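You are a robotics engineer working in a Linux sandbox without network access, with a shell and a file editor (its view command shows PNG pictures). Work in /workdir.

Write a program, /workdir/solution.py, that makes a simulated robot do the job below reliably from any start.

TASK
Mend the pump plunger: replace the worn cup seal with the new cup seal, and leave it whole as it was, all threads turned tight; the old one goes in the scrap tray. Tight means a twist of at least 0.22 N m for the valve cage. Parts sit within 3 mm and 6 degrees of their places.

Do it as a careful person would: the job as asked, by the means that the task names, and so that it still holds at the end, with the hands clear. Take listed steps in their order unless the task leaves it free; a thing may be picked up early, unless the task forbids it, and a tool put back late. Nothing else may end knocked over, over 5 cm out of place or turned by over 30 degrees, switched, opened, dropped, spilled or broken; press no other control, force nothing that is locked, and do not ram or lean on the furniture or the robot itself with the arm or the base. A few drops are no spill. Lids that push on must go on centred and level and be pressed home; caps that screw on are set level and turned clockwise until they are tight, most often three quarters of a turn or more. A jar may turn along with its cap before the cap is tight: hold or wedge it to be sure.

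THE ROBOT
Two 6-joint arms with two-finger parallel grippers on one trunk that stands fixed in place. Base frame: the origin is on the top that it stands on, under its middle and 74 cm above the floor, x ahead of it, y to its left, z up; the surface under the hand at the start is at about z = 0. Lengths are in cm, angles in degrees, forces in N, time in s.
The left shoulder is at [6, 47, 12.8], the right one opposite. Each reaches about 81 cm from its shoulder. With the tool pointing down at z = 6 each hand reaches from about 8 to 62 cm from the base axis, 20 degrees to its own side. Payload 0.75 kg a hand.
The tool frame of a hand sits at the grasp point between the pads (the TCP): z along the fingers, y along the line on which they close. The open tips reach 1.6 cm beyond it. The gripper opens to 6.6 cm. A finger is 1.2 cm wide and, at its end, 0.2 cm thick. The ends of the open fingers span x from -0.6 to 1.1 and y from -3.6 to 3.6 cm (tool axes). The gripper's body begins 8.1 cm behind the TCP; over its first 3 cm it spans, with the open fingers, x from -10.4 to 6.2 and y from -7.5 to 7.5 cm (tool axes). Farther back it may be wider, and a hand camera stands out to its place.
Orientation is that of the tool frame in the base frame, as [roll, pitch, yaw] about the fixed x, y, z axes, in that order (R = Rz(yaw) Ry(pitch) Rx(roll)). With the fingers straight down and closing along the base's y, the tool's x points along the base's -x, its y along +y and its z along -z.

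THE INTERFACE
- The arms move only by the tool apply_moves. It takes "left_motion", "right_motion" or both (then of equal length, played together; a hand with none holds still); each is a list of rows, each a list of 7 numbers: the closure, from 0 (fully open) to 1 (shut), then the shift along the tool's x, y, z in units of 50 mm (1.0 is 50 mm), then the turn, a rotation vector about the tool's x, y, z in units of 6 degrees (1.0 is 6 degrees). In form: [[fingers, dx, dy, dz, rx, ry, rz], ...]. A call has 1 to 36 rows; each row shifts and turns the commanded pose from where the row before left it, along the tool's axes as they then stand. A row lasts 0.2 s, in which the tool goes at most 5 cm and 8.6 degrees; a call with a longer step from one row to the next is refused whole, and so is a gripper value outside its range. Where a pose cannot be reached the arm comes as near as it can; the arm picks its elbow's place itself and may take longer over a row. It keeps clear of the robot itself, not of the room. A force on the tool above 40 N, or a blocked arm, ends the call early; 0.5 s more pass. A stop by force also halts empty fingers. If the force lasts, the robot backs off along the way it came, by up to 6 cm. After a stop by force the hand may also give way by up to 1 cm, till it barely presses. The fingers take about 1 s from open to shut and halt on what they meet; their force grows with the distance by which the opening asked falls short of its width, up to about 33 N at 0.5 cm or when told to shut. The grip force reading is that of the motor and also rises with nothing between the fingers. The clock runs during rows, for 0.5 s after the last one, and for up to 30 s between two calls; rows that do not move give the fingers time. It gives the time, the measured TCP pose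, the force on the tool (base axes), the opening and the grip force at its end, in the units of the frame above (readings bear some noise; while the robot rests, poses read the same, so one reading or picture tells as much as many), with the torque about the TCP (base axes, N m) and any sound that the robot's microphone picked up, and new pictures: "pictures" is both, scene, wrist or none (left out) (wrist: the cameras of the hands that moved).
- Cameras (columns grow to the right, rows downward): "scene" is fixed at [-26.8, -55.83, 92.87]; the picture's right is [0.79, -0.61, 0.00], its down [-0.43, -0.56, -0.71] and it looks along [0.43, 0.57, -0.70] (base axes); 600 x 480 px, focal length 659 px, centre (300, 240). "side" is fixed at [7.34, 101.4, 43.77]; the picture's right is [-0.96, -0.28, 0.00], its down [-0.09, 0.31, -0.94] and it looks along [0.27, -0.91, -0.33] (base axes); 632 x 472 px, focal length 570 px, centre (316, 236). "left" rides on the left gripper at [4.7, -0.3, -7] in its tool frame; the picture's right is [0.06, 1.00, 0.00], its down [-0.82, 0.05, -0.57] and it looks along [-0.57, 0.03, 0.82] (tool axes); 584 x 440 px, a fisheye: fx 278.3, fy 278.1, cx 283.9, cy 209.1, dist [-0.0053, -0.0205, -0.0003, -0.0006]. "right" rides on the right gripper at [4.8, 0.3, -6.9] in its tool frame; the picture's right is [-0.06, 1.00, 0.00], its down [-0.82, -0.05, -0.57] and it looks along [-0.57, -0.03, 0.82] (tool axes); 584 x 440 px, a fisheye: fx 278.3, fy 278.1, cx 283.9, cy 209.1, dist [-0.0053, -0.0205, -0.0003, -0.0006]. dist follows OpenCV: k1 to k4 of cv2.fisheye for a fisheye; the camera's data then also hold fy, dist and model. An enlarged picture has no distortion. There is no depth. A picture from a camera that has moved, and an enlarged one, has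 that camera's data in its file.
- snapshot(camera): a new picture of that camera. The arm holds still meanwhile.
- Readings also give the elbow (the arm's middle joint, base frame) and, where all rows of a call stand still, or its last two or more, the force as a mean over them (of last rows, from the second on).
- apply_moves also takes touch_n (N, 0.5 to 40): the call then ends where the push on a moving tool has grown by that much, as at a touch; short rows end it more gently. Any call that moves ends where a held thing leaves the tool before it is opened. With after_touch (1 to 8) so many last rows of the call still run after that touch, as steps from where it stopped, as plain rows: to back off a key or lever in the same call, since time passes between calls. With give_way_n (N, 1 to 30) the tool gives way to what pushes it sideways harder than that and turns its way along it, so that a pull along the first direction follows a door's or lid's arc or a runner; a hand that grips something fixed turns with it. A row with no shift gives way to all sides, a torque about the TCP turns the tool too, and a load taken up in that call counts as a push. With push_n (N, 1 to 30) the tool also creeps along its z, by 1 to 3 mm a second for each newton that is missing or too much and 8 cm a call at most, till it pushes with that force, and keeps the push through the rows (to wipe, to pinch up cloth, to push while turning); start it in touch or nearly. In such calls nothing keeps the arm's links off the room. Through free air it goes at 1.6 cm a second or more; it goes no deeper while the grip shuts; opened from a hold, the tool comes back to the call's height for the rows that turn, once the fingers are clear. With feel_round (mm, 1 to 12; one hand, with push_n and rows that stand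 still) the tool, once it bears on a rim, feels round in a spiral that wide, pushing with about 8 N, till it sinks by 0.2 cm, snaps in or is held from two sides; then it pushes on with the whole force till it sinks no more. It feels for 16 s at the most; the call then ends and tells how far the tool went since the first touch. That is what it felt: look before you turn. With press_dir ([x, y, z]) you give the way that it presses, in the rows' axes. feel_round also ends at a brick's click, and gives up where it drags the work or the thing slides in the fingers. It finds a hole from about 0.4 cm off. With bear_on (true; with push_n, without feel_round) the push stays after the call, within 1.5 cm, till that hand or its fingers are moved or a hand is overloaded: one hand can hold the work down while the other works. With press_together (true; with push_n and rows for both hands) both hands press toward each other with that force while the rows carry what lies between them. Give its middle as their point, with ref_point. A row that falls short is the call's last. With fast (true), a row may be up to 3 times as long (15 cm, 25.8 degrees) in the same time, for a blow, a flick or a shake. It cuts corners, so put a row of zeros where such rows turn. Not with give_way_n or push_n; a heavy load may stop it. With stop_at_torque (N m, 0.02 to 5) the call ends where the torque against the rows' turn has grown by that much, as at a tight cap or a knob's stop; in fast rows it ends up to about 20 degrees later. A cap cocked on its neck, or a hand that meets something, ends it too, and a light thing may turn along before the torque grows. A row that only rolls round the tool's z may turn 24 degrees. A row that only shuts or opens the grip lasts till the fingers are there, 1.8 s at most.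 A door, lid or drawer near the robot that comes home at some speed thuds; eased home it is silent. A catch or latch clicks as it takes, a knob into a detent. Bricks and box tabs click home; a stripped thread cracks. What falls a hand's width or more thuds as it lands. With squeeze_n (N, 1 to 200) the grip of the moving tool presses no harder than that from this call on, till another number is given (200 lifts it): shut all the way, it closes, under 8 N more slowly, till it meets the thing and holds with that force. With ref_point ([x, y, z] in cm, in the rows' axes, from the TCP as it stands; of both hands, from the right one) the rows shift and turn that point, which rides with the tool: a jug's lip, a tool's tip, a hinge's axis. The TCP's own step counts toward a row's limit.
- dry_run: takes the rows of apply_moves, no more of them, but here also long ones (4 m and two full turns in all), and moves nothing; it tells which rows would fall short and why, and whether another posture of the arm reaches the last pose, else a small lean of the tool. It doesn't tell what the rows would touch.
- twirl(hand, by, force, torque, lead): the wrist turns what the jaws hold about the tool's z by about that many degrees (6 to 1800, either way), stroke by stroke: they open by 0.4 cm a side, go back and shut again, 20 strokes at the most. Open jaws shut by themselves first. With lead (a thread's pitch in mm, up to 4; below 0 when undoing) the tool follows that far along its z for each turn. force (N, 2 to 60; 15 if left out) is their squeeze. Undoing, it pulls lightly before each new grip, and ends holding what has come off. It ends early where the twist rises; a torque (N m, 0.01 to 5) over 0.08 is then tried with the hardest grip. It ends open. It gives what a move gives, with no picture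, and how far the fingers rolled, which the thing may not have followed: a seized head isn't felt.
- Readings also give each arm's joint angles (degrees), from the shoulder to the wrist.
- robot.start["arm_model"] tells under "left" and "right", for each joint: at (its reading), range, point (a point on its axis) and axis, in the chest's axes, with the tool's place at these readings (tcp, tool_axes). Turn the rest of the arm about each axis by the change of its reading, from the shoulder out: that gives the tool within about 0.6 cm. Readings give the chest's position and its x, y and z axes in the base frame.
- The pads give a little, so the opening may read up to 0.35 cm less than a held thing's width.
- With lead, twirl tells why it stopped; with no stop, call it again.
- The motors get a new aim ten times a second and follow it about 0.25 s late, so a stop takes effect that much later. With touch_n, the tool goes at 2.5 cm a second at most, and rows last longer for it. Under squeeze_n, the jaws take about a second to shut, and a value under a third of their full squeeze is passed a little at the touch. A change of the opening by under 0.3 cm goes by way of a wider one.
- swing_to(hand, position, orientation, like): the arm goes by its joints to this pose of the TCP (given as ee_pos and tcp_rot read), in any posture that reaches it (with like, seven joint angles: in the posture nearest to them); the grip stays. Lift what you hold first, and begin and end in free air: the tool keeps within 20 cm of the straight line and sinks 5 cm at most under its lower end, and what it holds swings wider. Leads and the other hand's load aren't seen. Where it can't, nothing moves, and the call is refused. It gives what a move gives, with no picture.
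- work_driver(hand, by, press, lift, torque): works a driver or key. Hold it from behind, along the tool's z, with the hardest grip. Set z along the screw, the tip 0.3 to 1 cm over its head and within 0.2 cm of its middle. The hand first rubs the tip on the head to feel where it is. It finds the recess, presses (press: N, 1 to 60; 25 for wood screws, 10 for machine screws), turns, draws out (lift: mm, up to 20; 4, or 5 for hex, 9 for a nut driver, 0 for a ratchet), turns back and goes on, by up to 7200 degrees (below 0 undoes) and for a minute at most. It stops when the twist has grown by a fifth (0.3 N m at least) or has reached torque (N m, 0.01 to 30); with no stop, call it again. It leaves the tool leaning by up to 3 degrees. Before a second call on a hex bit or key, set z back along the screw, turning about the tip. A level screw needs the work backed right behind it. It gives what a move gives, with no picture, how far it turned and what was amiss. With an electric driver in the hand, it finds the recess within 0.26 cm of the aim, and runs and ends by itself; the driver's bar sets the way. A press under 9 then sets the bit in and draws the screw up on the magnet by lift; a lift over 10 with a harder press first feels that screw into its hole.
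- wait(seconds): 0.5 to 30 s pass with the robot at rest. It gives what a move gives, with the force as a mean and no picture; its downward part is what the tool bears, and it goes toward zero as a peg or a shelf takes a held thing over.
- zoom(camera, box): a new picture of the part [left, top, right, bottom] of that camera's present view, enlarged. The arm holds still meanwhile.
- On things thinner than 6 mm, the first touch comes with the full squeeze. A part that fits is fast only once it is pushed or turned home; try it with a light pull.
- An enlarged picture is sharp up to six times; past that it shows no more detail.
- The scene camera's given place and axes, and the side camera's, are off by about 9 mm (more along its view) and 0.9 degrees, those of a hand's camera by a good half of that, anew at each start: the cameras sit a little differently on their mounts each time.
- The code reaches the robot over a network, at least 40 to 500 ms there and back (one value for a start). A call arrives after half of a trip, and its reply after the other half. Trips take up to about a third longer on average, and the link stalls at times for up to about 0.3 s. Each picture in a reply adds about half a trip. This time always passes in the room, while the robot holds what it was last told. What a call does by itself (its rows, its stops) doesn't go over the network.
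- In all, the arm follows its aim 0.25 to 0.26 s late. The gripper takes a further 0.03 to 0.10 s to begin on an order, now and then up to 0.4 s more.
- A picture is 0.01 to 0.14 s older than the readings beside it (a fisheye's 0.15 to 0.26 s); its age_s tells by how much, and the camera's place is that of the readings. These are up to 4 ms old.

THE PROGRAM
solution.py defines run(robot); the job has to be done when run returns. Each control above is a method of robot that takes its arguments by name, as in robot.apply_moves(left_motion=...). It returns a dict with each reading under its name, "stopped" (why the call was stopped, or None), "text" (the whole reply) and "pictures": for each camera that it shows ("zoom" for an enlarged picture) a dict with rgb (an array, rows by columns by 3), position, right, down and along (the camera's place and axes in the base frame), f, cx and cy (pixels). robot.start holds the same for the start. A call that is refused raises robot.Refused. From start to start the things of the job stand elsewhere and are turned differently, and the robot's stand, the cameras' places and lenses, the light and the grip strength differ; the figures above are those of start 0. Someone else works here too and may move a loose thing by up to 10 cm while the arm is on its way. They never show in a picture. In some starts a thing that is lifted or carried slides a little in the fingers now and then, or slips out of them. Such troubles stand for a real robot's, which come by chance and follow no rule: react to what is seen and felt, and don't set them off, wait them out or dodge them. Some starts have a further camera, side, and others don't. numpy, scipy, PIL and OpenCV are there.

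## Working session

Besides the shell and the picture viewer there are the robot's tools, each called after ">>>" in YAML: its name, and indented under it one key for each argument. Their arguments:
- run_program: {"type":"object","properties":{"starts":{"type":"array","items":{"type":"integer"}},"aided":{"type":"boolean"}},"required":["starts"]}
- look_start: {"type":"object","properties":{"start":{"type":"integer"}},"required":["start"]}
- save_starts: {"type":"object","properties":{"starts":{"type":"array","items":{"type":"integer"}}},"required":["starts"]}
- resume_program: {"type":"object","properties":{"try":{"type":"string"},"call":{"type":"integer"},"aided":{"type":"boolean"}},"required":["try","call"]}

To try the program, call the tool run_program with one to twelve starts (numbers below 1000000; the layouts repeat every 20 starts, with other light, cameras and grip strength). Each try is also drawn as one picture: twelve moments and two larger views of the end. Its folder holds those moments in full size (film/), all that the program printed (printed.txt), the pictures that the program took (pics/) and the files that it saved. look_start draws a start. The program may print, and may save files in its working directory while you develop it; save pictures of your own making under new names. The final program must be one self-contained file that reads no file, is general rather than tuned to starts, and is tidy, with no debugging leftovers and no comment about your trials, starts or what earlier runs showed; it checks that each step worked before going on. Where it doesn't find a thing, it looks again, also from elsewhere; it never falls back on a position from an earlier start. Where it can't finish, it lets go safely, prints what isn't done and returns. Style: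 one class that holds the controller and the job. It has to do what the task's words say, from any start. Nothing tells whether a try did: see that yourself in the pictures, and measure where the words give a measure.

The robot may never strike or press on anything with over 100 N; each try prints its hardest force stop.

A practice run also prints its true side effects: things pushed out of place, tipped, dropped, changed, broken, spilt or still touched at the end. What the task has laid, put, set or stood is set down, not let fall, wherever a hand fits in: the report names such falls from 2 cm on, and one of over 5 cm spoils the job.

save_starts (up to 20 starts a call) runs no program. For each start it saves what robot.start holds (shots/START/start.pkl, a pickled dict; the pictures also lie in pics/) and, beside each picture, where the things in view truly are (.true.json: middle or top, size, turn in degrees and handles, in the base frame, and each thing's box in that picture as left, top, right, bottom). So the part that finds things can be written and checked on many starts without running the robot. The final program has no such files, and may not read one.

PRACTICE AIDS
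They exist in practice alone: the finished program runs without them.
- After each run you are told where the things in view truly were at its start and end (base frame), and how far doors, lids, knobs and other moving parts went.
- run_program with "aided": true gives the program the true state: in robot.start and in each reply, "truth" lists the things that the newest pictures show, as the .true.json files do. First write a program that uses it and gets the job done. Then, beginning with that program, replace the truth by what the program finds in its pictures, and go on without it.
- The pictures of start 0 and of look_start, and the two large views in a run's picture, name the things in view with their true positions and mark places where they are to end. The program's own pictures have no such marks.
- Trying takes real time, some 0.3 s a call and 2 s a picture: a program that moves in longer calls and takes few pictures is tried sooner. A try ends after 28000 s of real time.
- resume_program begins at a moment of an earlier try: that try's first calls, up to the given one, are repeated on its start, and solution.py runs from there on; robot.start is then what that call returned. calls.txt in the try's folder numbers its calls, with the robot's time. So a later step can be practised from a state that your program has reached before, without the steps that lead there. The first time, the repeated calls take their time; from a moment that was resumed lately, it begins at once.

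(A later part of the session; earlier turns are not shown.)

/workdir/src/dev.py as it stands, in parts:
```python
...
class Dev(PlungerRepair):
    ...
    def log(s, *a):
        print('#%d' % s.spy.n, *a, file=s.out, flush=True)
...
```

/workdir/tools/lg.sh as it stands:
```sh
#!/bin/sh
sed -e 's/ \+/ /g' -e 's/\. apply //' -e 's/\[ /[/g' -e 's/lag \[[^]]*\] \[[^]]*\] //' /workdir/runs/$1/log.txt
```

```bash
cd /workdir; for s in 0 1 2 3 4 6 8 13; do echo "== $s"; tools/lg.sh 007_start$s | grep -E "stopped|sound|\['|PULL" | cut -c1-420; done
```

```text
== 0
#55 PULL 1466.6722914529819 0.5171949059068837
== 1
#56 PULL 1455.2423479913823 0.5659986961584593
== 2
#54 PULL 1459.7327666942774 0.37642367270053967
== 3
#56 PULL 1465.1045136123225 0.8592950873478138
#193 l n10 t 294.0 p [30.37 4.63 13.03] tilt [1.19 -1.89] F [0.2, 1.2, -0.7] M [0.1, 0.04, 0.0] op 0.0 0.1 j6 -0.4 stopped in row 7 (left hand): the force on the tool passed its limit at 46 N (the readings are from after the stop); the commanded pose is now the measured one ['stops so far: 1, the hardest at 46 N', 'stopped in row 7 (left hand): the force on the tool passed its limit at 46 N (the readings are from aft
#194 l n17 t 297.0 p [30.34 4.63 13.04] tilt [2.16 -3.41] F [-0.4, 1.0, -0.9] M [0.28, 0.1, 0.0] op 0.0 0.0 j6 -0.4 stopped in row 12 (left hand): the force on the tool passed its limit at 44 N (the readings are from after the stop); the commanded pose is now the measured one ['stops so far: 2, the hardest at 46 N', 'stopped in row 12 (left hand): the force on the tool passed its limit at 44 N (the readings are from 
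#196 l n2 t 299.3 p [30.35 4.63 13.05] tilt [2.16 -3.4 ] F [1.1, -2.6, 1.5] M [0.32, 0.13, 0.01] op 6.58 0.0 j6 -0.3 ['stops so far: 2, the hardest at 46 N']
#198 l n4 t 301.2 p [30.27 4.65 17.4 ] tilt [0.16 -0.51] F [-9.6, 15.1, -6.0] M [-0.3, -0.18, 0.0] op 6.58 0.1 j6 -0.6 ['stops so far: 2, the hardest at 46 N']
#200 l n13 t 304.9 p [15.13 8.61 6.42] tilt [0.49 -0.62] F [0.2, -1.7, 5.0] M [0.32, 0.14, 0.04] op 6.58 0.0 j6 0.2 ['stops so far: 2, the hardest at 46 N']
#202 l n4 t 306.7 p [15.04 8.75 3.48] tilt [0.06 -0.41] F [-0.4, -1.9, 4.7] M [0.38, 0.0, -0.01] op 6.58 0.1 j6 -0.7 ['stops so far: 2, the hardest at 46 N']
#203 l n3 t 308.1 p [15.08 8.64 2.09] tilt [0.11 -0.5 ] F [0.9, -2.3, 5.6] M [0.36, 0.13, 0.04] op 6.58 0.1 j6 -0.3 ['stops so far: 2, the hardest at 46 N']
#204 l n2 t 309.6 p [15.08 8.67 1.96] tilt [0.07 -0.3 ] F [1.5, -3.6, 6.8] M [0.44, 0.0, 0.06] op 5.05 25.1 j6 -0.1 ['stops so far: 2, the hardest at 46 N']
#206 l n5 t 311.7 p [15.12 8.59 5.03] tilt [0.17 -0.48] F [0.1, -2.1, -7.2] M [-0.38, -0.07, -0.02] op 5.05 24.8 j6 0.1 ['stops so far: 2, the hardest at 46 N']
#208 l n13 t 315.5 p [29.99 4.51 16.73] tilt [-0.11 -0.43] F [-7.2, 11.8, -4.9] M [-0.25, -0.12, -0.05] op 5.05 25.1 j6 -0.4 ['stops so far: 2, the hardest at 46 N']
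#209 l n3 t 316.9 p [30.17 4.62 15.24] tilt [0.25 -0.22] F [0.8, -3.3, 6.0] M [0.31, 0.24, 0.04] op 5.05 25.4 j6 -0.1 ['stops so far: 2, the hardest at 46 N']
#210 l n2 t 318.1 p [30.14 4.66 14.96] tilt [0.15 -0.05] F [1.3, -3.3, 5.4] M [0.32, 0.15, 0.01] op 5.05 25.1 j6 -0.1 ['stops so far: 2, the hardest at 46 N']
#212 l n6 t 320.4 p [30.29 4.62 12.94] tilt [-0.25 -0.18] F [1.5, -1.9, 5.1] M [0.32, 0.24, 0.02] op 5.05 24.8 j6 -0.9 ['stops so far: 2, the hardest at 46 N']
#213 l n5 t 322.1 p [30.15 4.6 11.57] tilt [0.16 -0.04] F [2.3, -1.7, 4.9] M [0.25, 0.24, 0.02] op 5.05 24.7 j6 0.0 ['stops so far: 2, the hardest at 46 N']
#214 l n5 t 323.9 p [30.12 4.59 10.13] tilt [0.03 -0.01] F [1.4, -2.4, 5.0] M [0.3, 0.18, 0.05] op 5.05 24.9 j6 -0.4 ['stops so far: 2, the hardest at 46 N']
#215 l n5 t 325.6 p [30.17 4.54 8.69] tilt [0.04 -0. ] F [0.1, -2.6, 5.2] M [0.34, 0.15, -0.02] op 5.05 24.2 j6 -0.3 ['stops so far: 2, the hardest at 46 N']
#217 l n2 t 327.8 p [30.14 4.54 8.65] tilt [-0.05 -0.05] F [3.1, -6.7, 2.8] M [0.33, 0.09, 0.0] op 6.62 0.0 j6 -0.3 ['stops so far: 2, the hardest at 46 N']
#219 l n7 t 330.5 p [30.15 4.61 17.28] tilt [-0.02 -0.38] F [-0.5, -0.4, -6.0] M [-0.32, -0.12, -0.01] op 6.62 0.0 j6 -0.2 ['stops so far: 2, the hardest at 46 N']
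#221 l n16 t 334.8 p [13.06 20.68 7.28] tilt [0.44 -0.59] F [0.8, -0.6, 5.8] M [0.35, 0.17, -0.02] op 6.62 0.0 j6 0.4 ['stops so far: 2, the hardest at 46 N']
#223 l n4 t 336.8 p [13.13 20.61 4.4 ] tilt [0.47 -0.48] F [-0.3, -1.5, 6.4] M [0.34, 0.15, 0.08] op 6.62 0.1 j6 -0.1 ['stops so far: 2, the hardest at 46 N']
#224 l n3 t 338.1 p [13.1 20.62 2.99] tilt [0.06 -0.38] F [-0.4, -1.6, 6.0] M [0.34, 0.03, -0.04] op 6.62 0.0 j6 -0.7 ['stops so far: 2, the hardest at 46 N']
#225 l n2 t 339.7 p [13.14 20.66 2.92] tilt [0.04 -0.28] F [1.0, -3.2, 8.1] M [0.39, 0.2, 0.02] op 3.84 24.7 j6 -0.5 ['stops so far: 2, the hardest at 46 N']
#227 l n5 t 341.7 p [13.23 20.6 6.02] tilt [0.18 -0.77] F [0.9, 0.3, -9.5] M [-0.37, -0.02, 0.04] op 3.84 24.8 j6 -0.6 ['stops so far: 2, the hardest at 46 N']
#229 l n16 t 346.1 p [29.97 4.72 17.67] tilt [-0.06 -0.52] F [-8.7, 15.1, -7.0] M [-0.29, -0.21, -0.04] op 3.84 24.9 j6 -0.6 ['stops so far: 2, the hardest at 46 N']
#230 l n3 t 347.4 p [30.19 4.7 15.73] tilt [-0.05 0.3 ] F [0.2, -1.7, 5.6] M [0.29, 0.25, -0.07] op 3.84 24.5 j6 0.0 ['stops so far: 2, the hardest at 46 N']
#231 l n2 t 348.6 p [30.18 4.66 15.79] tilt [-0.14 0.24] F [-5.7, 11.6, -6.8] M [-0.28, -0.28, 0.04] op 3.84 25.0 j6 -0.3 ['stops so far: 2, the hardest at 46 N']
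#233 l n6 t 350.9 p [30.17 4.63 13.91] tilt [0.06 -0.11] F [2.6, -3.8, 4.3] M [0.33, 0.15, 0.0] op 3.84 25.1 j6 -0.4 ['stops so far: 2, the hardest at 46 N']
#234 l n5 t 352.7 p [30.14 4.62 12.74] tilt [0.06 -0.11] F [1.6, -1.6, 4.2] M [0.34, 0.17, 0.0] op 3.84 25.1 j6 -0.4 ['stops so far: 2, the hardest at 46 N']
#235 l n9 t 355.2 p [30.1 4.62 10.1 ] tilt [-0.01 -0.15] F [0.3, -1.0, 4.4] M [0.3, 0.19, 0.0] op 3.84 25.0 j6 -0.4 ['stops so far: 2, the hardest at 46 N']
#237 l n2 t 357.6 p [30.07 4.62 10.06] tilt [-0.1 -0.19] F [2.2, -5.0, 1.5] M [0.24, 0.04, -0.01] op 6.62 0.1 j6 -0.4 ['stops so far: 2, the hardest at 46 N']
#239 l n6 t 359.9 p [30.06 4.66 17.2 ] tilt [0.1 -0.2] F [-0.2, -0.1, -6.6] M [-0.36, -0.12, -0.02] op 6.62 0.1 j6 -0.3 ['stops so far: 2, the hardest at 46 N']
#241 l n10 t 363.0 p [20.99 16.07 11.59] tilt [0.4 -0.43] F [0.5, -0.9, 5.8] M [0.28, 0.2, 0.05] op 6.62 0.1 j6 0.0 ['stops so far: 2, the hardest at 46 N']
#243 l n4 t 364.9 p [20.96 16.06 8.66] tilt [0.35 -0.45] F [0.2, -1.2, 4.8] M [0.3, 0.2, 0.06] op 6.62 0.0 j6 0.0 ['stops so far: 2, the hardest at 46 N']
#244 l n3 t 366.3 p [20.96 16.01 7.35] tilt [-0.26 -0.09] F [0.3, -0.7, 5.1] M [0.39, 0.1, -0.02] op 6.62 0.0 j6 -0.9 ['stops so far: 2, the hardest at 46 N']
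#245 l n2 t 367.5 p [21.09 16.02 7.12] tilt [0.2 -0.08] F [2.3, -2.1, 5.4] M [0.29, 0.21, 0.03] op 6.62 0.0 j6 -0.1 ['stops so far: 2, the hardest at 46 N']
#246 l n2 t 369.2 p [21.07 15.99 7.05] tilt [0.29 -0.26] F [0.5, 0.8, 3.9] M [-0.23, 0.02, 0.02] op 2.91 25.1 j6 -0.1 ['stops so far: 2, the hardest at 46 N']
#248 l n5 t 371.4 p [20.98 16.13 10.2 ] tilt [0.11 -0.02] F [0.4, -0.8, -10.2] M [-0.28, -0.26, -0.03] op 2.91 24.9 j6 -0.2 ['stops so far: 2, the hardest at 46 N']
#250 l n12 t 374.9 p [29.84 4.92 21.66] tilt [0.11 -0.19] F [-9.9, 16.2, -11.6] M [-0.32, -0.2, -0.02] op 2.91 24.8 j6 -0.4 ['stops so far: 2, the hardest at 46 N']
#251 l n3 t 376.2 p [30.01 4.9 20.04] tilt [-0.14 0.25] F [0.1, -2.3, 2.7] M [0.29, 0.19, -0.03] op 2.91 25.0 j6 -0.2 ['stops so far: 2, the hardest at 46 N']
#253 l n6 t 378.6 p [30.09 4.94 18.14] tilt [-0.16 -0.34] F [8.2, -14.9, 1.5] M [0.21, 0.22, 0.03] op 2.9 25.7 j6 -0.3 ['stops so far: 2, the hardest at 46 N']
#254 l n5 t 380.3 p [30. 4.72 17.14] tilt [0.12 -0.65] F [7.3, -13.0, 3.9] M [0.24, 0.44, 0.0] op 2.9 24.7 j6 -0.5 ['stops so far: 2, the hardest at 46 N']
#256 l n2 t 382.2 p [29.99 4.9 17.12] tilt [0.15 -0.29] F [4.8, -9.4, 3.2] M [0.08, -0.03, -0.01] op 6.6 0.1 j6 -0.5 ['stops so far: 2, the hardest at 46 N']
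#258 l n5 t 384.3 p [29.95 4.98 22.38] tilt [0.26 -0.45] F [-9.5, 16.8, -8.6] M [-0.28, -0.21, 0.05] op 6.6 0.1 j6 -0.6 ['stops so far: 2, the hardest at 46 N']
== 4
#57 PULL 1468.1298566416833 0.4847601561608883
== 6
#54 PULL 1482.4879200946427 0.3829028778942849
#59 r n12 t 81.2 p [11.98 -20.02 15.76] tilt [0.09 -0.98] F [1.0, 2.1, -7.0] M [0.26, -0.13, -0.02] op 0.01 20.3 j6 -0.5 stopped in row 10 (right hand): the held thing left the tool; the commanded pose is now the measured one ['stopped in row 10 (right hand): the held thing left the tool; the commanded pose is now the measured one']
== 8
#57 PULL 1470.797536768843 0.6061195346548338
== 13
#54 PULL 1466.3201750349635 0.831274332291084
#105 r n21 t 191.0 p [30.63 -5.1 10.22] tilt [-0.68 -1.62] F [3.4, 5.2, 5.0] M [0.09, -0.04, 0.03] op 2.14 33.0 j6 0.4 stopped in row 13 (right hand): the force on the tool passed its limit at 46 N (the readings are from after the stop); the commanded pose is now the measured one ['stops so far: 1, the hardest at 46 N', 'stopped in row 13 (right hand): the force on the tool passed its limit at 46 N (the readings are 
#107 r n17 t 193.4 p [30.54 -5.26 10.24] tilt [1.53 0.57] F [1.5, 2.3, 8.3] M [-0.32, 0.44, 0.0] op 2.15 33.5 j6 0.5 stopped in row 3 (right hand): the force on the tool passed its limit at 59 N (the readings are from after the stop); the commanded pose is now the measured one ['stops so far: 2, the hardest at 59 N', 'stopped in row 3 (right hand): the force on the tool passed its limit at 59 N (the readings are from
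#109 r n36 t 196.1 p [30.47 -5.36 10.25] tilt [4.1 4.63] F [-6.7, -9.4, -2.8] M [0.32, -0.61, -0.05] op 2.14 33.2 j6 0.6 stopped in row 5 (right hand): the force on the tool passed its limit at 40 N (the readings are from after the stop); the commanded pose is now the measured one ['stops so far: 3, the hardest at 59 N', 'stopped in row 5 (right hand): the force on the tool passed its limit at 40 N (the readings are 
#110 r n2 t 198.1 p [30.36 -5.42 10.23] tilt [3.72 4.38] F [-0.5, -0.5, 0.7] M [-0.22, 0.1, 0.01] op 6.6 0.0 j6 0.6 ['stops so far: 3, the hardest at 59 N']
#112 r n3 t 200.4 p [30.26 -5.42 8.34] tilt [0.06 0.12] F [-9.3, -14.2, -2.2] M [0.17, -0.23, -0.02] op 6.6 0.2 j6 -0.4 ['stops so far: 3, the hardest at 59 N']
#114 r n20 t 206.2 p [30.57 -5.17 16.39] tilt [0.11 0.21] F [-10.2, -15.0, -6.0] M [0.24, -0.18, 0.05] op 6.6 0.0 j6 -0.2 ['stops so far: 3, the hardest at 59 N']
#116 r n9 t 209.7 p [30.82 -4.96 7.32] tilt [0.01 0.43] F [2.5, 2.4, 6.1] M [-0.24, 0.21, 0.02] op 6.6 0.0 j6 0.4 ['stops so far: 3, the hardest at 59 N']
#117 r n3 t 211.3 p [30.73 -5.03 5.98] tilt [-0.14 0.04] F [2.1, 3.1, 4.9] M [-0.24, 0.18, 0.03] op 6.6 0.1 j6 0.1 ['stops so far: 3, the hardest at 59 N']
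#118 r n2 t 212.7 p [30.64 -5.08 5.7 ] tilt [-0.2 -0.05] F [2.1, 2.5, 4.8] M [-0.21, 0.25, -0.04] op 6.6 0.1 j6 0.0 ['stops so far: 3, the hardest at 59 N']
#120 r n2 t 215.7 p [30.6 -5.13 5.6 ] tilt [-0.26 -0.14] F [0.2, -1.1, 6.6] M [0.05, 0.24, 0.02] op 5.0 33.0 j6 0.0 ['stops so far: 3, the hardest at 59 N']
#122 r n22 t 221.7 p [30.65 -5.08 15.42] tilt [0.02 -0.53] F [1.1, -0.1, -9.0] M [0.24, -0.15, 0.03] op 5.0 33.1 j6 0.2 ['stops so far: 3, the hardest at 59 N']
#124 r n17 t 226.9 p [20.25 -26.69 3.83] tilt [0.02 0.73] F [2.3, 1.0, 4.6] M [-0.21, 0.18, 0.03] op 5.0 33.1 j6 -0.6 ['stops so far: 3, the hardest at 59 N']
#126 r n7 t 230.0 p [20.19 -26.66 1.98] tilt [0.22 0.36] F [1.5, 1.1, 4.4] M [-0.23, 0.19, -0.04] op 4.99 32.8 j6 0.1 ['stops so far: 3, the hardest at 59 N']
#127 r n2 t 231.6 p [20.17 -26.69 1.95] tilt [0.16 0.28] F [-1.3, -0.8, 3.7] M [-0.03, 0.03, -0.02] op 6.62 0.0 j6 0.1 ['stops so far: 3, the hardest at 59 N']
#129 r n6 t 234.4 p [20.24 -26.67 7.21] tilt [0.27 0.21] F [1.8, 2.2, -8.7] M [0.17, -0.28, 0.05] op 6.62 0.0 j6 0.2 ['stops so far: 3, the hardest at 59 N']
#131 r n7 t 237.5 p [24.71 -15.43 12.43] tilt [0.3 0.4] F [-6.0, -11.0, -3.3] M [0.32, -0.09, -0.04] op 6.62 0.0 j6 0.1 ['stops so far: 3, the hardest at 59 N']
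#133 r n7 t 240.6 p [28.99 -7.52 17.5 ] tilt [0.12 0.22] F [-8.5, -15.2, -6.1] M [0.21, -0.2, 0.03] op 6.62 0.1 j6 0.4 ['stops so far: 3, the hardest at 59 N']
#137 r n15 t 246.7 p [20.31 -26.62 6.52] tilt [0.17 0.65] F [1.5, 0.3, 5.8] M [-0.29, 0.1, 0.1] op 6.62 0.1 j6 -0.3 ['stops so far: 3, the hardest at 59 N']
#139 r n4 t 249.2 p [20.2 -26.86 3.59] tilt [0.33 0.51] F [2.9, 0.1, 7.0] M [-0.21, 0.22, -0.02] op 6.62 0.0 j6 -0.2 ['stops so far: 3, the hardest at 59 N']
#140 r n3 t 250.9 p [20.22 -26.69 2.4 ] tilt [0.31 0.43] F [2.6, 1.2, 6.1] M [-0.29, 0.11, 0.09] op 6.62 0.0 j6 0.3 ['stops so far: 3, the hardest at 59 N']
#141 r n2 t 252.3 p [20.16 -26.66 2.1 ] tilt [0.28 0.44] F [1.8, 0.6, 6.7] M [-0.25, 0.15, -0.01] op 6.62 0.0 j6 0.2 ['stops so far: 3, the hardest at 59 N']
#142 r n2 t 254.7 p [20.07 -26.77 1.95] tilt [0.04 0.11] F [-1.0, -3.7, 2.2] M [0.29, -0.15, -0.06] op 4.98 32.2 j6 0.2 ['stops so far: 3, the hardest at 59 N']
#144 r n5 t 257.6 p [20.02 -26.81 5.23] tilt [0.32 0.3 ] F [1.5, -0.3, -10.8] M [0.3, -0.11, -0.04] op 4.98 32.3 j6 0.2 ['stops so far: 3, the hardest at 59 N']
#146 r n16 t 262.7 p [30.61 -5.05 16.85] tilt [-0.18 -0.29] F [-4.8, -9.4, -4.3] M [-0.22, 0.14, -0.01] op 4.98 33.2 j6 0.3 ['stops so far: 3, the hardest at 59 N']
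#147 r n3 t 264.2 p [30.69 -4.91 15.22] tilt [0.07 0.14] F [1.5, 3.2, 2.8] M [-0.34, 0.1, 0.03] op 4.98 32.7 j6 0.2 ['stops so far: 3, the hardest at 59 N']
#148 r n2 t 265.6 p [30.67 -5.01 14.74] tilt [0.01 0.05] F [4.6, 9.9, 2.7] M [-0.28, 0.11, -0.05] op 4.98 32.3 j6 0.0 ['stops so far: 3, the hardest at 59 N']
#150 r n6 t 268.7 p [30.69 -5.04 13.23] tilt [-0.13 0.02] F [0.3, 2.3, 3.6] M [-0.22, 0.06, 0.06] op 4.98 32.6 j6 0.1 ['stops so far: 3, the hardest at 59 N']
#151 r n6 t 270.9 p [30.67 -5.07 11.64] tilt [-0.01 0.07] F [1.3, 1.6, 3.9] M [-0.27, 0.29, 0.03] op 4.98 32.9 j6 0.2 ['stops so far: 3, the hardest at 59 N']
#152 r n6 t 273.1 p [30.67 -5.09 10.24] tilt [-0.04 -0.14] F [0.4, -0.2, 6.6] M [-0.3, 0.25, 0.0] op 4.98 33.0 j6 0.2 ['stops so far: 3, the hardest at 59 N']
#153 r n6 t 275.3 p [30.66 -5.09 8.64] tilt [-0.07 -0.34] F [0.2, 0.7, 6.3] M [-0.23, 0.29, 0.0] op 4.98 32.3 j6 0.6 ['stops so far: 3, the hardest at 59 N']
#154 r n6 t 277.5 p [30.6 -5.08 7.05] tilt [0.1 0.01] F [1.5, 2.2, 4.0] M [-0.31, 0.1, 0.0] op 4.98 32.4 j6 0.2 ['stops so far: 3, the hardest at 59 N']
#155 r n5 t 279.4 p [30.61 -5.07 5.9 ] tilt [-0.2 -0.05] F [0.2, 1.7, 8.1] M [-0.35, 0.03, 0.08] op 4.98 32.9 j6 0.0 ['stops so far: 3, the hardest at 59 N']
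#157 r n2 t 282.1 p [30.6 -5.08 5.7 ] tilt [-0.42 -0.04] F [-1.6, -2.5, 3.8] M [-0.3, 0.06, 0.03] op 6.57 0.1 j6 -0.1 ['stops so far: 3, the hardest at 59 N']
#159 r n9 t 285.6 p [30.56 -5.12 17.13] tilt [-0.19 -0.5 ] F [0.1, -0.2, -8.7] M [0.31, -0.06, -0.01] op 6.57 0.0 j6 0.7 ['stops so far: 3, the hardest at 59 N']
#161 r n15 t 290.3 p [14.3 -19.46 7.48] tilt [0.3 0.58] F [0.9, 1.7, 6.1] M [-0.31, 0.05, 0.04] op 6.57 0.1 j6 0.1 ['stops so far: 3, the hardest at 59 N']
#163 r n4 t 292.8 p [14.1 -19.67 4.57] tilt [0.25 0.6 ] F [-0.7, 1.4, 6.1] M [-0.33, 0.04, 0.05] op 6.57 0.1 j6 0.2 ['stops so far: 3, the hardest at 59 N']
#164 r n3 t 294.5 p [14.08 -19.64 3.22] tilt [0.16 0.53] F [0.3, 1.3, 5.6] M [-0.3, 0.08, 0.02] op 6.57 0.1 j6 0.6 ['stops so far: 3, the hardest at 59 N']
#165 r n2 t 295.8 p [14.03 -19.82 2.97] tilt [-0.19 -0.2 ] F [-2.7, -5.5, 1.2] M [0.3, -0.07, -0.05] op 6.57 0.0 j6 0.4 ['stops so far: 3, the hardest at 59 N']
#166 r n2 t 297.2 p [14.08 -19.85 2.94] tilt [-0.03 -0.36] F [-2.3, -10.0, 0.3] M [0.32, 0.0, -0.08] op 6.57 0.0 j6 0.3 ['stops so far: 3, the hardest at 59 N']
#167 r n2 t 298.6 p [14.15 -19.7 2.96] tilt [0.24 -0.14] F [-0.7, -3.2, -0.3] M [-0.24, 0.15, -0.01] op 6.57 0.1 j6 0.0 ['stops so far: 3, the hardest at 59 N']
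#168 r n2 t 300.7 p [14.11 -19.65 2.99] tilt [0.27 -0.05] F [-1.5, -1.2, -1.0] M [-0.04, 0.04, 0.0] op 0.01 25.8 j6 0.0 ['stops so far: 3, the hardest at 59 N']
#170 r n5 t 303.4 p [14.08 -19.62 6.32] tilt [0.18 0.4 ] F [0.2, -0.1, -8.4] M [0.29, -0.11, 0.0] op 0.01 25.6 j6 -0.2 ['stops so far: 3, the hardest at 59 N']
#172 r n15 t 308.2 p [30.71 -5. 17.92] tilt [-0.42 0.3 ] F [-10.0, -15.8, -6.8] M [0.3, -0.05, 0.01] op 0.01 25.9 j6 -0.1 ['stops so far: 3, the hardest at 59 N']
#173 r n3 t 309.8 p [30.69 -4.96 16.25] tilt [-0.2 0.07] F [5.8, 7.6, 5.1] M [-0.18, 0.19, 0.02] op 0.01 26.1 j6 0.4 ['stops so far: 3, the hardest at 59 N']
#174 r n2 t 311.2 p [30.64 -4.99 15.87] tilt [0.09 -0.22] F [7.9, 11.5, 3.4] M [-0.1, 0.17, 0.01] op 0.01 25.6 j6 0.3 ['stops so far: 3, the hardest at 59 N']
#176 r n6 t 314.1 p [30.6 -5. 14.29] tilt [0.24 0.04] F [6.0, 10.5, 4.5] M [-0.3, 0.09, 0.0] op 0.01 25.8 j6 0.3 ['stops so far: 3, the hardest at 59 N']
#177 r n6 t 316.4 p [30.66 -5.02 12.99] tilt [0.11 0.45] F [3.7, 5.9, 11.2] M [-0.4, 0.07, 0.0] op 0.01 26.2 j6 -0.1 ['stops so far: 3, the hardest at 59 N']
#178 r n7 t 318.7 p [30.65 -5.04 12.98] tilt [0.47 1.06] F [0.8, -0.3, 29.9] M [-0.76, 0.35, 0.11] op 0.01 26.0 j6 0.0 ['stops so far: 3, the hardest at 59 N']
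#179 r n10 t 321.1 p [30.66 -5.04 13.02] tilt [1.13 2.18] F [0.3, 0.3, 0.4] M [-0.12, -0.03, -0.01] op 0.01 0.0 j6 0.0 stopped in row 7 (right hand): the force on the tool passed its limit at 42 N (the readings are from after the stop); the commanded pose is now the measured one ['stops so far: 4, the hardest at 59 N', 'stopped in row 7 (right hand): the force on the tool passed its limit at 42 N (the readings are fr
#180 r n17 t 324.3 p [30.64 -5.07 13.05] tilt [1.92 3.34] F [-2.3, -2.0, -1.0] M [-0.16, 0.01, -0.04] op 0.01 0.0 j6 0.0 stopped in row 11 (right hand): the force on the tool passed its limit at 44 N (the readings are from after the stop); the commanded pose is now the measured one ['stops so far: 5, the hardest at 59 N', 'stopped in row 11 (right hand): the force on the tool passed its limit at 44 N (the readings ar
#182 r n2 t 327.3 p [30.64 -5.14 13.03] tilt [2.05 3.15] F [1.3, 1.0, 2.0] M [-0.22, 0.24, 0.01] op 6.62 0.1 j6 0.0 ['stops so far: 5, the hardest at 59 N']
#184 r n4 t 329.8 p [30.62 -5.16 17.34] tilt [0.21 0.38] F [-10.1, -16.8, -5.4] M [0.22, -0.24, -0.02] op 6.62 0.0 j6 -0.2 ['stops so far: 5, the hardest at 59 N']
#186 r n14 t 334.3 p [29.4 -24.61 6.38] tilt [0.14 0.82] F [1.7, 1.1, 5.9] M [-0.27, 0.17, 0.03] op 6.62 0.0 j6 -0.3 ['stops so far: 5, the hardest at 59 N']
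#188 r n4 t 336.8 p [29.27 -24.76 3.45] tilt [0.23 0.42] F [1.2, 1.5, 4.8] M [-0.17, 0.23, -0.05] op 6.62 0.0 j6 -0.1 ['stops so far: 5, the hardest at 59 N']
#189 r n3 t 338.4 p [29.24 -24.62 2.13] tilt [0.4 0.12] F [0.7, 0.5, 6.2] M [-0.11, 0.07, 0.06] op 6.62 0.1 j6 0.6 ['stops so far: 5, the hardest at 59 N']
#190 r n2 t 339.8 p [29.12 -24.72 1.92] tilt [-0.04 0.28] F [0.7, 1.7, 5.8] M [-0.22, 0.19, 0.05] op 6.62 0.0 j6 0.0 ['stops so far: 5, the hardest at 59 N']
#191 r n2 t 341.1 p [29.14 -24.78 1.9 ] tilt [-0.12 0.21] F [-2.3, -0.8, 3.2] M [0.03, -0.13, 0.04] op 6.62 0.1 j6 -0.2 ['stops so far: 5, the hardest at 59 N']
#192 r n2 t 343.4 p [29.09 -24.91 1.78] tilt [-0.49 -0.13] F [-3.9, -3.3, 4.5] M [0.11, -0.02, -0.01] op 4.99 33.5 j6 -0.1 ['stops so far: 5, the hardest at 59 N']
#194 r n5 t 346.1 p [29.12 -24.98 4.97] tilt [0.29 0.09] F [2.0, 1.1, -9.0] M [0.26, -0.14, -0.04] op 4.99 32.9 j6 0.6 ['stops so far: 5, the hardest at 59 N']
#196 r n14 t 350.6 p [30.58 -5.15 16.57] tilt [0.11 0.01] F [-9.1, -16.1, -5.4] M [0.26, -0.08, 0.01] op 4.95 32.3 j6 0.4 ['stops so far: 5, the hardest at 59 N']
#197 r n3 t 352.2 p [30.64 -5.03 14.98] tilt [0.26 0.27] F [1.4, 2.3, 6.3] M [-0.25, 0.24, 0.0] op 4.95 32.0 j6 0.4 ['stops so far: 5, the hardest at 59 N']
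#198 r n2 t 353.5 p [30.62 -5.05 14.54] tilt [-0.11 -0.35] F [-6.9, -11.3, -2.7] M [0.21, -0.12, -0.03] op 4.95 32.2 j6 0.0 ['stops so far: 5, the hardest at 59 N']
#199 r n2 t 354.9 p [30.61 -5.05 14.55] tilt [-0.36 -0.19] F [-0.6, 0.0, -2.2] M [-0.16, -0.04, 0.01] op 4.95 32.4 j6 0.1 ['stops so far: 5, the hardest at 59 N']
#200 r n2 t 356.4 p [30.69 -5.07 14.79] tilt [-0.02 -0.02] F [4.6, 7.4, -3.5] M [-0.06, 0.13, 0.01] op 4.95 31.8 j6 0.6 ['stops so far: 5, the hardest at 59 N']
#202 r n7 t 359.4 p [30.83 -4.99 13.06] tilt [0.57 0.43] F [1.6, 2.9, 5.4] M [-0.24, 0.21, 0.05] op 4.95 32.1 j6 0.2 ['stops so far: 5, the hardest at 59 N']
#203 r n6 t 361.6 p [30.85 -4.85 12.1 ] tilt [0.66 1.19] F [4.1, 6.5, 12.8] M [-0.3, -0.01, 0.05] op 4.93 30.4 j6 0.2 ['stops so far: 5, the hardest at 59 N']
#204 r n7 t 364.0 p [30.72 -5. 11.15] tilt [0.5 0.94] F [4.1, 1.6, 23.6] M [-0.42, 0.23, 0.05] op 4.92 30.5 j6 0.1 ['stops so far: 5, the hardest at 59 N']
#205 r n9 t 366.8 p [30.73 -4.95 10.57] tilt [0.97 1.58] F [1.0, -1.6, 32.7] M [-0.45, 0.18, 0.11] op 4.9 29.3 j6 0.1 ['stops so far: 5, the hardest at 59 N']
#207 r n2 t 369.2 p [30.58 -5.1 7.85] tilt [-0.24 -0.61] F [1.6, 1.3, 4.8] M [-0.23, 0.17, 0.05] op 6.58 0.0 j6 0.1 ['stops so far: 5, the hardest at 59 N']
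#209 r n8 t 372.6 p [30.57 -5.09 17.08] tilt [0.02 0.05] F [-0.7, -0.9, -7.7] M [0.23, -0.24, 0.03] op 6.58 0.1 j6 0.3 ['stops so far: 5, the hardest at 59 N']
#211 r n12 t 376.7 p [17.21 -10.67 7.15] tilt [0.35 0.43] F [1.0, 1.4, 5.6] M [-0.28, 0.04, 0.07] op 6.58 0.0 j6 0.4 ['stops so far: 5, the hardest at 59 N']
#213 r n4 t 379.2 p [17.2 -10.55 4.38] tilt [0.25 0.45] F [0.8, 2.3, 6.1] M [-0.33, 0.02, 0.0] op 6.58 0.0 j6 0.3 ['stops so far: 5, the hardest at 59 N']
#214 r n3 t 380.8 p [17.1 -10.74 3.02] tilt [0.13 0.27] F [1.4, 2.5, 5.7] M [-0.32, 0.08, 0.04] op 6.58 0.1 j6 0.2 ['stops so far: 5, the hardest at 59 N']
#215 r n2 t 382.2 p [17.07 -10.79 2.82] tilt [0.03 -0.01] F [-1.3, -4.0, 4.4] M [-0.2, 0.06, 0.05] op 6.58 0.1 j6 0.2 ['stops so far: 5, the hardest at 59 N']
#216 r n2 t 384.0 p [17.03 -10.74 2.81] tilt [0.07 -0.23] F [-0.9, -7.3, 4.3] M [0.23, 0.1, 0.03] op 3.82 33.0 j6 0.4 ['stops so far: 5, the hardest at 59 N']
#218 r n5 t 386.7 p [16.99 -10.81 5.64] tilt [0.12 -0.13] F [1.0, 0.4, -9.6] M [0.3, -0.13, 0.04] op 3.82 32.4 j6 0.5 ['stops so far: 5, the hardest at 59 N']
#220 r n12 t 390.7 p [30.42 -4.9 17.32] tilt [-0.59 0.19] F [-10.0, -16.7, -8.0] M [0.28, -0.04, 0.03] op 3.82 32.8 j6 0.4 ['stops so far: 5, the hardest at 59 N']
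#221 r n3 t 392.3 p [30.85 -5.02 15.95] tilt [0.16 0.09] F [3.2, 5.5, 4.5] M [-0.2, 0.24, -0.01] op 3.82 32.6 j6 0.2 ['stops so far: 5, the hardest at 59 N']
#222 r n2 t 393.7 p [30.82 -5.04 15.63] tilt [0.16 0.09] F [6.1, 8.8, 3.9] M [-0.29, 0.11, -0.02] op 3.82 32.5 j6 0.2 ['stops so far: 5, the hardest at 59 N']
#223 r n2 t 395.1 p [30.67 -5.15 15.62] tilt [-0.1 -0.35] F [-3.6, -5.5, -5.5] M [0.24, -0.22, -0.05] op 3.82 32.7 j6 0.1 ['stops so far: 5, the hardest at 59 N']
#224 r n2 t 396.4 p [30.65 -4.93 16.09] tilt [-0.07 0.1 ] F [0.3, -0.9, -3.6] M [-0.09, 0.17, 0.03] op 3.82 32.7 j6 0.1 ['stops so far: 5, the hardest at 59 N']
#225 r n2 t 397.8 p [30.68 -4.89 15.65] tilt [0.13 0.23] F [2.6, 4.1, -4.3] M [0.29, -0.11, -0.02] op 3.82 32.4 j6 0.5 ['stops so far: 5, the hardest at 59 N']
#226 r n2 t 399.2 p [30.67 -4.91 15.68] tilt [0.13 0.23] F [10.5, 18.0, 0.5] M [0.29, -0.06, -0.04] op 3.82 33.1 j6 0.5 ['stops so far: 5, the hardest at 59 N']
#228 r n6 t 402.1 p [30.81 -5.05 14.31] tilt [0.43 0.38] F [0.6, 1.7, 0.1] M [0.12, 0.0, -0.02] op 3.82 32.6 j6 -0.1 ['stops so far: 5, the hardest at 59 N']
#229 r n7 t 404.5 p [30.68 -5.08 12.59] tilt [0.15 0.32] F [1.1, 1.3, 4.5] M [-0.27, 0.24, 0.02] op 3.82 32.2 j6 0.2 ['stops so far: 5, the hardest at 59 N']
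#230 r n9 t 407.3 p [30.63 -5.14 10.06] tilt [0.11 0.12] F [-2.4, -6.1, 5.1] M [-0.16, -0.02, 0.04] op 3.82 32.1 j6 0.2 ['stops so far: 5, the hardest at 59 N']
#232 r n2 t 409.9 p [30.52 -5.07 9.72] tilt [-0.04 -0.13] F [-1.0, -4.4, 2.5] M [-0.21, 0.22, 0.05] op 6.6 0.1 j6 0.3 ['stops so far: 5, the hardest at 59 N']
#234 r n6 t 412.7 p [30.51 -4.98 17.02] tilt [-0.16 -0.07] F [-1.5, -1.3, -8.0] M [0.22, -0.22, 0.02] op 6.6 0.1 j6 0.4 ['stops so far: 5, the hardest at 59 N']
#236 r n11 t 416.8 p [23.18 -17.87 11.53] tilt [0.36 0.58] F [0.9, 1.8, 6.2] M [-0.31, 0.09, 0.04] op 6.6 0.2 j6 0.1 ['stops so far: 5, the hardest at 59 N']
#238 r n4 t 419.2 p [23.1 -17.97 8.59] tilt [0.3 0.49] F [0.6, 1.4, 4.9] M [-0.27, 0.14, 0.04] op 6.6 0.0 j6 0.1 ['stops so far: 5, the hardest at 59 N']
#239 r n3 t 420.9 p [23.06 -17.98 7.32] tilt [0.16 0.35] F [0.9, 0.4, 5.4] M [-0.26, 0.15, 0.04] op 6.6 0.0 j6 0.2 ['stops so far: 5, the hardest at 59 N']
#240 r n2 t 422.3 p [23.02 -17.98 7.1 ] tilt [0.05 0.18] F [1.5, 1.7, 6.0] M [-0.26, 0.15, 0.04] op 6.6 0.0 j6 0.2 ['stops so far: 5, the hardest at 59 N']
#241 r n2 t 424.3 p [22.98 -18. 7.01] tilt [0.08 0.05] F [-0.2, -1.2, 3.9] M [0.2, -0.07, 0.0] op 2.89 33.3 j6 0.2 ['stops so far: 5, the hardest at 59 N']
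#243 r n5 t 427.0 p [22.99 -18.05 9.93] tilt [0.03 -0.26] F [0.7, 0.5, -10.6] M [0.32, -0.05, 0.0] op 2.89 32.9 j6 0.5 ['stops so far: 5, the hardest at 59 N']
#245 r n12 t 431.2 p [30.49 -5.4 21.58] tilt [0.14 0.31] F [-10.7, -18.4, -11.6] M [0.2, -0.18, 0.0] op 2.89 32.7 j6 0.0 ['stops so far: 5, the hardest at 59 N']
#246 r n3 t 432.8 p [30.52 -5.33 19.72] tilt [-0.25 -0.38] F [1.9, 2.6, 3.2] M [-0.2, 0.2, 0.01] op 2.89 33.0 j6 0.3 ['stops so far: 5, the hardest at 59 N']
#247 r n2 t 434.1 p [30.54 -5.25 19.69] tilt [-0.2 -0.3] F [1.6, 2.6, -2.2] M [-0.07, 0.16, -0.03] op 2.89 33.5 j6 0.2 ['stops so far: 5, the hardest at 59 N']
#248 r n2 t 435.5 p [30.53 -5.31 19.84] tilt [-0.03 -0.4 ] F [-2.4, -4.8, -9.4] M [0.33, -0.06, 0.04] op 2.89 32.9 j6 0.2 ['stops so far: 5, the hardest at 59 N']
#250 r n6 t 438.4 p [30.54 -5.21 17.84] tilt [-0.04 -0.04] F [12.8, 20.1, 2.4] M [-0.26, 0.11, -0.01] op 2.89 32.6 j6 0.2 ['stops so far: 5, the hardest at 59 N']
#251 r n4 t 440.2 p [30.48 -5.38 17.26] tilt [0.23 0.39] F [10.8, 17.9, 4.5] M [-0.5, 0.2, 0.04] op 2.89 32.8 j6 0.3 ['stops so far: 5, the hardest at 59 N']
#253 r n2 t 442.6 p [30.48 -5.39 17.28] tilt [0.28 0.48] F [7.3, 10.9, 0.7] M [0.08, 0.06, 0.01] op 6.62 0.0 j6 0.3 ['stops so far: 5, the hardest at 59 N']
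#255 r n5 t 445.3 p [30.36 -5.53 22.37] tilt [-0.05 0.2 ] F [-9.3, -18.0, -8.6] M [0.27, -0.07, 0.05] op 6.62 0.1 j6 0.4 ['stops so far: 5, the hardest at 59 N']
```

View /workdir/runs/007_start6/film.png

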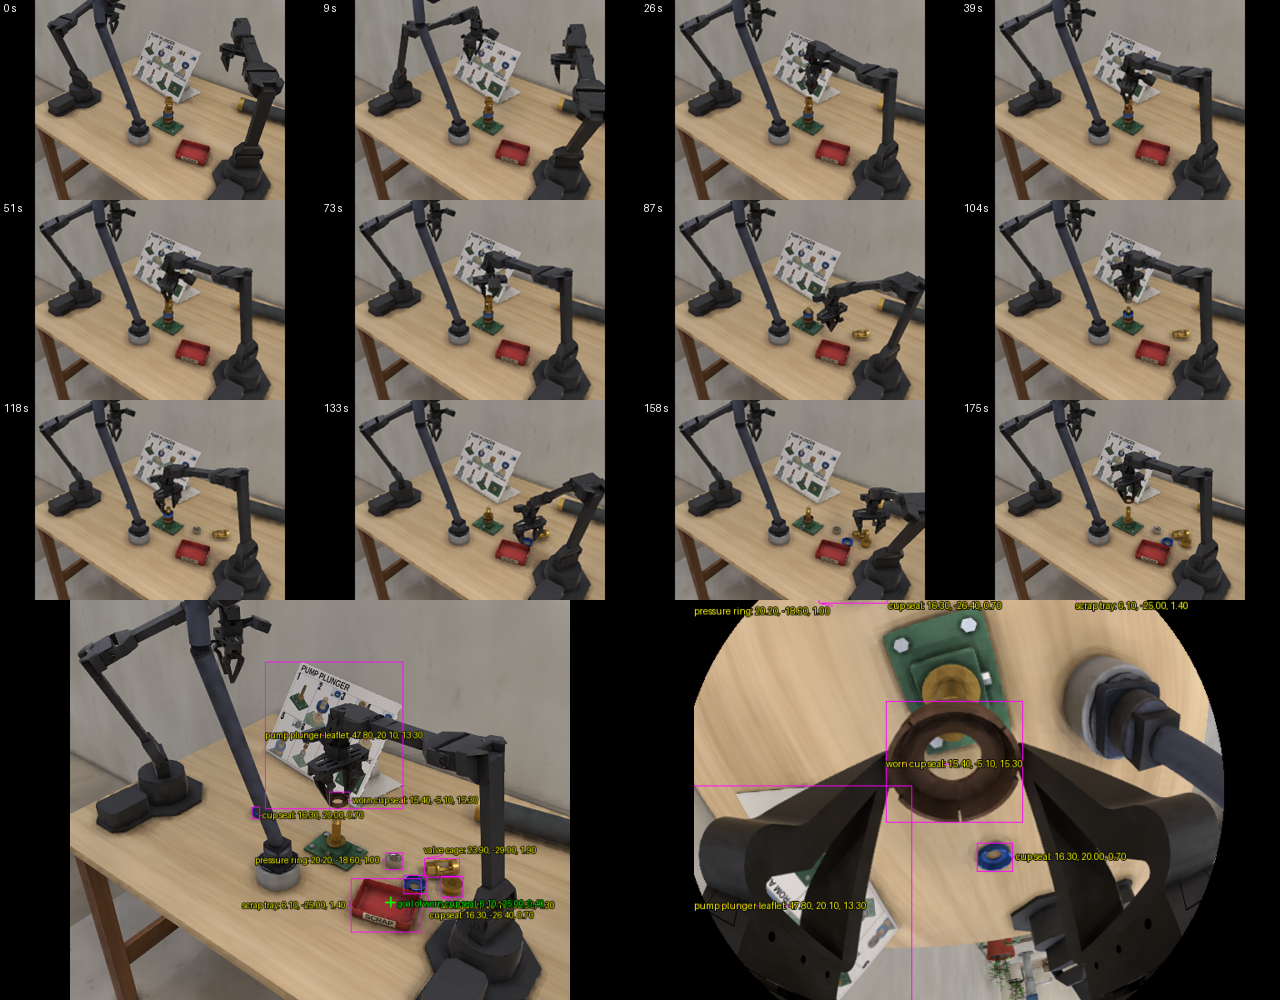

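```bash
cd /workdir; cat > tools/lg.sh <<'E'
#!/bin/sh
# usage: lg.sh RUN [from to]
sed -e 's/ \+/ /g' -e 's/\. apply //' -e 's/\[ /[/g' -e 's/lag \[[^]]*\] \[[^]]*\] //' -e "s/\['stop.*//" -e 's/; the commanded pose is now the measured one//' -e 's/(the readings are from after the stop)//' /workdir/runs/$1/log.txt | awk -F'[# ]' -v a=${2:-0} -v b=${3:-99999} '/^#/{n=$2} n>=a && n<=b'
E
tools/lg.sh 007_start1 | grep -E "===|TRUTH cup seal" | grep -v "8.7, 18.8" | cut -c1-100 | tail -n 22;  tools/lg.sh 007_start1 203 | grep '^#' | cut -c1-170; echo; tools/lg.sh 007_start3 | grep -E "TRUTH seal spacer" | cut -c1-100 | tail -n 10; echo; tools/lg.sh 007_start13 89 105 | grep -v -E "17.3|valve|pressure" | cut -c1-170; tools/lg.sh 007_start6 55 61 | grep -v -E "seal|pressure" | cut -c1-170
```

```text
#57 === OFF valve cage
#59 TRUTH cup seal [20.5, 5.0, 7.5] yaw -90.0 tilt 0 [6.8, 8.2]
#67 === OFF pressure ring
#76 TRUTH cup seal [20.5, 5.0, 7.5] yaw -90.0 tilt 0 [6.8, 8.2]
#83 === OFF cup seal
#85 TRUTH cup seal [20.5, 5.0, 7.5] yaw -90.0 tilt 0 [6.8, 8.2]
#89 TRUTH cup seal [20.5, 5.0, 7.5] yaw -90.0 tilt 0 [6.8, 8.2]
#91 TRUTH cup seal [20.4, 5.0, 7.5] yaw -90.0 tilt 0 [6.8, 8.2]
#93 TRUTH cup seal [20.4, 5.1, 14.4] yaw -90.0 tilt 0 [13.7, 15.1]
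#95 TRUTH cup seal [9.0, -3.0, 2.3] yaw -106.0 tilt 1 [1.5, 3.0]
#98 TRUTH cup seal [9.0, -3.1, 0.7] yaw -106.0 tilt 0 [0.0, 1.4]
#100 TRUTH cup seal [9.0, -3.1, 0.7] yaw -106.0 tilt 0 [0.0, 1.4]
#100 === OFF seal spacer
#110 TRUTH cup seal [9.0, -3.1, 0.7] yaw -106.0 tilt 0 [0.0, 1.4]
#117 === OFF worn cup seal
#128 TRUTH cup seal [9.0, -3.1, 0.7] yaw -106.0 tilt 0 [0.0, 1.4]
#141 === ON worn cup seal
#169 === ON seal spacer
#193 === ON cup seal
#195 TRUTH cup seal [9.0, -3.1, 0.7] yaw -106.0 tilt 0 [0.0, 1.4]
#204 TRUTH cup seal [9.0, -3.1, 0.7] yaw -106.0 tilt 0 [0.0, 1.4]
#203 l n2 t 273.4 p [10.21 -3.06 3.41] tilt [0.16 -0.05] F [0.1, 2.1, 2.6] M [0.18, 0.08, -0.01] op 0.0 24.4 j6 0.7 
#204 TRUTH cup seal [8.7, 18.8, 0.7] yaw -58.0 tilt 0 [0.0, 1.4]
#204 TRUTH cup seal [9.0, -3.1, 0.7] yaw -106.0 tilt 0 [0.0, 1.4]
#204 Traceback (most recent call last):

#117 TRUTH seal spacer [29.5, 31.1, 1.3] yaw -64.0 tilt 0 [0.0, 2.6]
#131 TRUTH seal spacer [29.5, 31.1, 1.3] yaw -64.0 tilt 0 [0.0, 2.6]
#174 TRUTH seal spacer [30.4, 25.1, 1.3] yaw -69.0 tilt 0 [0.0, 2.6]
#181 TRUTH seal spacer [30.4, 25.0, 1.3] yaw -69.0 tilt 0 [0.0, 2.6]
#183 TRUTH seal spacer [30.4, 25.0, 1.3] yaw -69.0 tilt 0 [0.0, 2.6]
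#189 TRUTH seal spacer [30.4, 25.0, 1.3] yaw -69.0 tilt 0 [0.0, 2.6]
#195 TRUTH seal spacer [30.4, 25.0, 1.3] yaw -69.0 tilt 0 [0.0, 2.6]
#197 TRUTH seal spacer [30.4, 25.0, 1.3] yaw -69.0 tilt 0 [0.0, 2.6]
#199 TRUTH seal spacer [30.4, 25.0, 1.3] yaw -69.0 tilt 0 [0.0, 2.6]
#259 TRUTH seal spacer [30.4, 25.0, 1.3] yaw -69.0 tilt 0 [0.0, 2.6]

#89 r n16 t 162.8 p [30.63 -5.05 15.51] tilt [0.04 -0.3 ] F [-0.6, 0.4, -8.9] M [0.17, -0.26, -0.02] op 5.02 33.2 j6 0.5 
#90 TRUTH cup seal [30.4, -5.1, 14.3] yaw -90.0 tilt 0 [13.6, 15.1]
#90 TRUTH seal spacer [30.5, -5.0, 5.5] yaw -90.0 tilt 0 [4.2, 6.8]
#90 TRUTH worn cup seal [30.5, -5.0, 4.5] yaw -90.0 tilt 0 [3.8, 5.2]
#91 r n15 t 167.5 p [29.21 -24.7 3.56] tilt [-0.11 0.64] F [1.6, 0.4, 6.0] M [-0.26, 0.18, 0.09] op 5.02 33.0 j6 -0.3 
#92 TRUTH cup seal [29.0, -24.6, 2.4] yaw -106.0 tilt 1 [1.6, 3.1]
#93 r n6 t 170.4 p [29.26 -24.67 1.95] tilt [0.39 0.55] F [1.7, 1.0, 6.2] M [-0.19, 0.27, -0.01] op 5.02 32.9 j6 0.1 
#94 r n2 t 172.0 p [29.23 -24.72 1.85] tilt [0.24 0.42] F [-3.1, -2.1, 3.6] M [0.13, -0.14, -0.02] op 6.59 0.0 j6 0.1 
#95 TRUTH cup seal [29.1, -24.6, 0.7] yaw -106.0 tilt 0 [0.0, 1.4]
#96 r n6 t 174.9 p [29.15 -24.87 6.97] tilt [0.37 -0.11] F [0.6, -0.9, -8.1] M [0.26, -0.18, 0.0] op 6.59 0.1 j6 0.9 
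#97 TRUTH cup seal [29.1, -24.6, 0.7] yaw -106.0 tilt 0 [0.0, 1.4]
#97 === OFF seal spacer
#98 r n13 t 179.2 p [30.59 -5.15 16.07] tilt [-0.16 -0.06] F [-9.0, -16.0, -6.1] M [0.28, -0.09, -0.06] op 6.59 0.1 j6 0.3 
#99 TRUTH seal spacer [30.5, -5.0, 5.5] yaw -90.0 tilt 0 [4.2, 6.8]
#100 r n8 t 182.4 p [30.63 -5. 8.54] tilt [-0. 0.18] F [1.3, 1.9, 4.9] M [-0.21, 0.22, -0.05] op 6.59 0.1 j6 -0.1 
#101 r n3 t 184.0 p [30.66 -5. 7.29] tilt [0.03 0.28] F [1.6, 2.8, 5.7] M [-0.22, 0.27, 0.01] op 6.59 0.1 j6 0.0 
#102 TRUTH seal spacer [30.5, -5.0, 5.5] yaw -90.0 tilt 0 [4.2, 6.8]
#103 r n2 t 186.8 p [30.68 -5.03 7.14] tilt [0.06 0.14] F [-3.3, -6.3, 3.8] M [0.2, 0.02, 0.0] op 4.62 32.8 j6 0.0 
#104 TRUTH seal spacer [30.5, -5.0, 5.5] yaw -90.0 tilt 0 [4.2, 6.8]
#105 r n21 t 191.0 p [30.63 -5.1 10.22] tilt [-0.68 -1.62] F [3.4, 5.2, 5.0] M [0.09, -0.04, 0.03] op 2.14 33.0 j6 0.4 stopped in row 13 (right hand): the force on the to
#55 TRUTH valve cage [15.4, -5.1, 13.9] yaw -43.0 tilt 1 [10.3, 17.5]
#55 === OFF valve cage
#56 r n9 t 76.6 p [14.99 -5.41 20.42] tilt [-0.11 -0.5 ] F [1.0, 3.9, -8.9] M [0.44, 0.01, -0.01] op 2.9 31.3 j6 -150.9 
#57 TRUTH valve cage [15.4, -5.1, 17.0] yaw -43.0 tilt 1 [13.4, 20.6]
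#58 r n7 t 78.6 p [14.93 -5.45 20.59] tilt [-0.2 -0.44] F [1.4, 3.8, -7.0] M [0.15, 0.05, -0.05] op 2.9 31.1 j6 -1.7 
#59 r n12 t 81.2 p [11.98 -20.02 15.76] tilt [0.09 -0.98] F [1.0, 2.1, -7.0] M [0.26, -0.13, -0.02] op 0.01 20.3 j6 -0.5 stopped in row 10 (right hand): the held thing le
#60 TRUTH valve cage [23.8, -29.1, 1.9] yaw -135.0 tilt 91 [-0.8, 4.7]
#61 r n24 t 86.7 p [12.03 -19.86 7.95] tilt [0.18 1.34] F [-0.7, 0.9, 6.5] M [-0.4, 0.02, 0.03] op 0.01 20.4 j6 -1.3 
```

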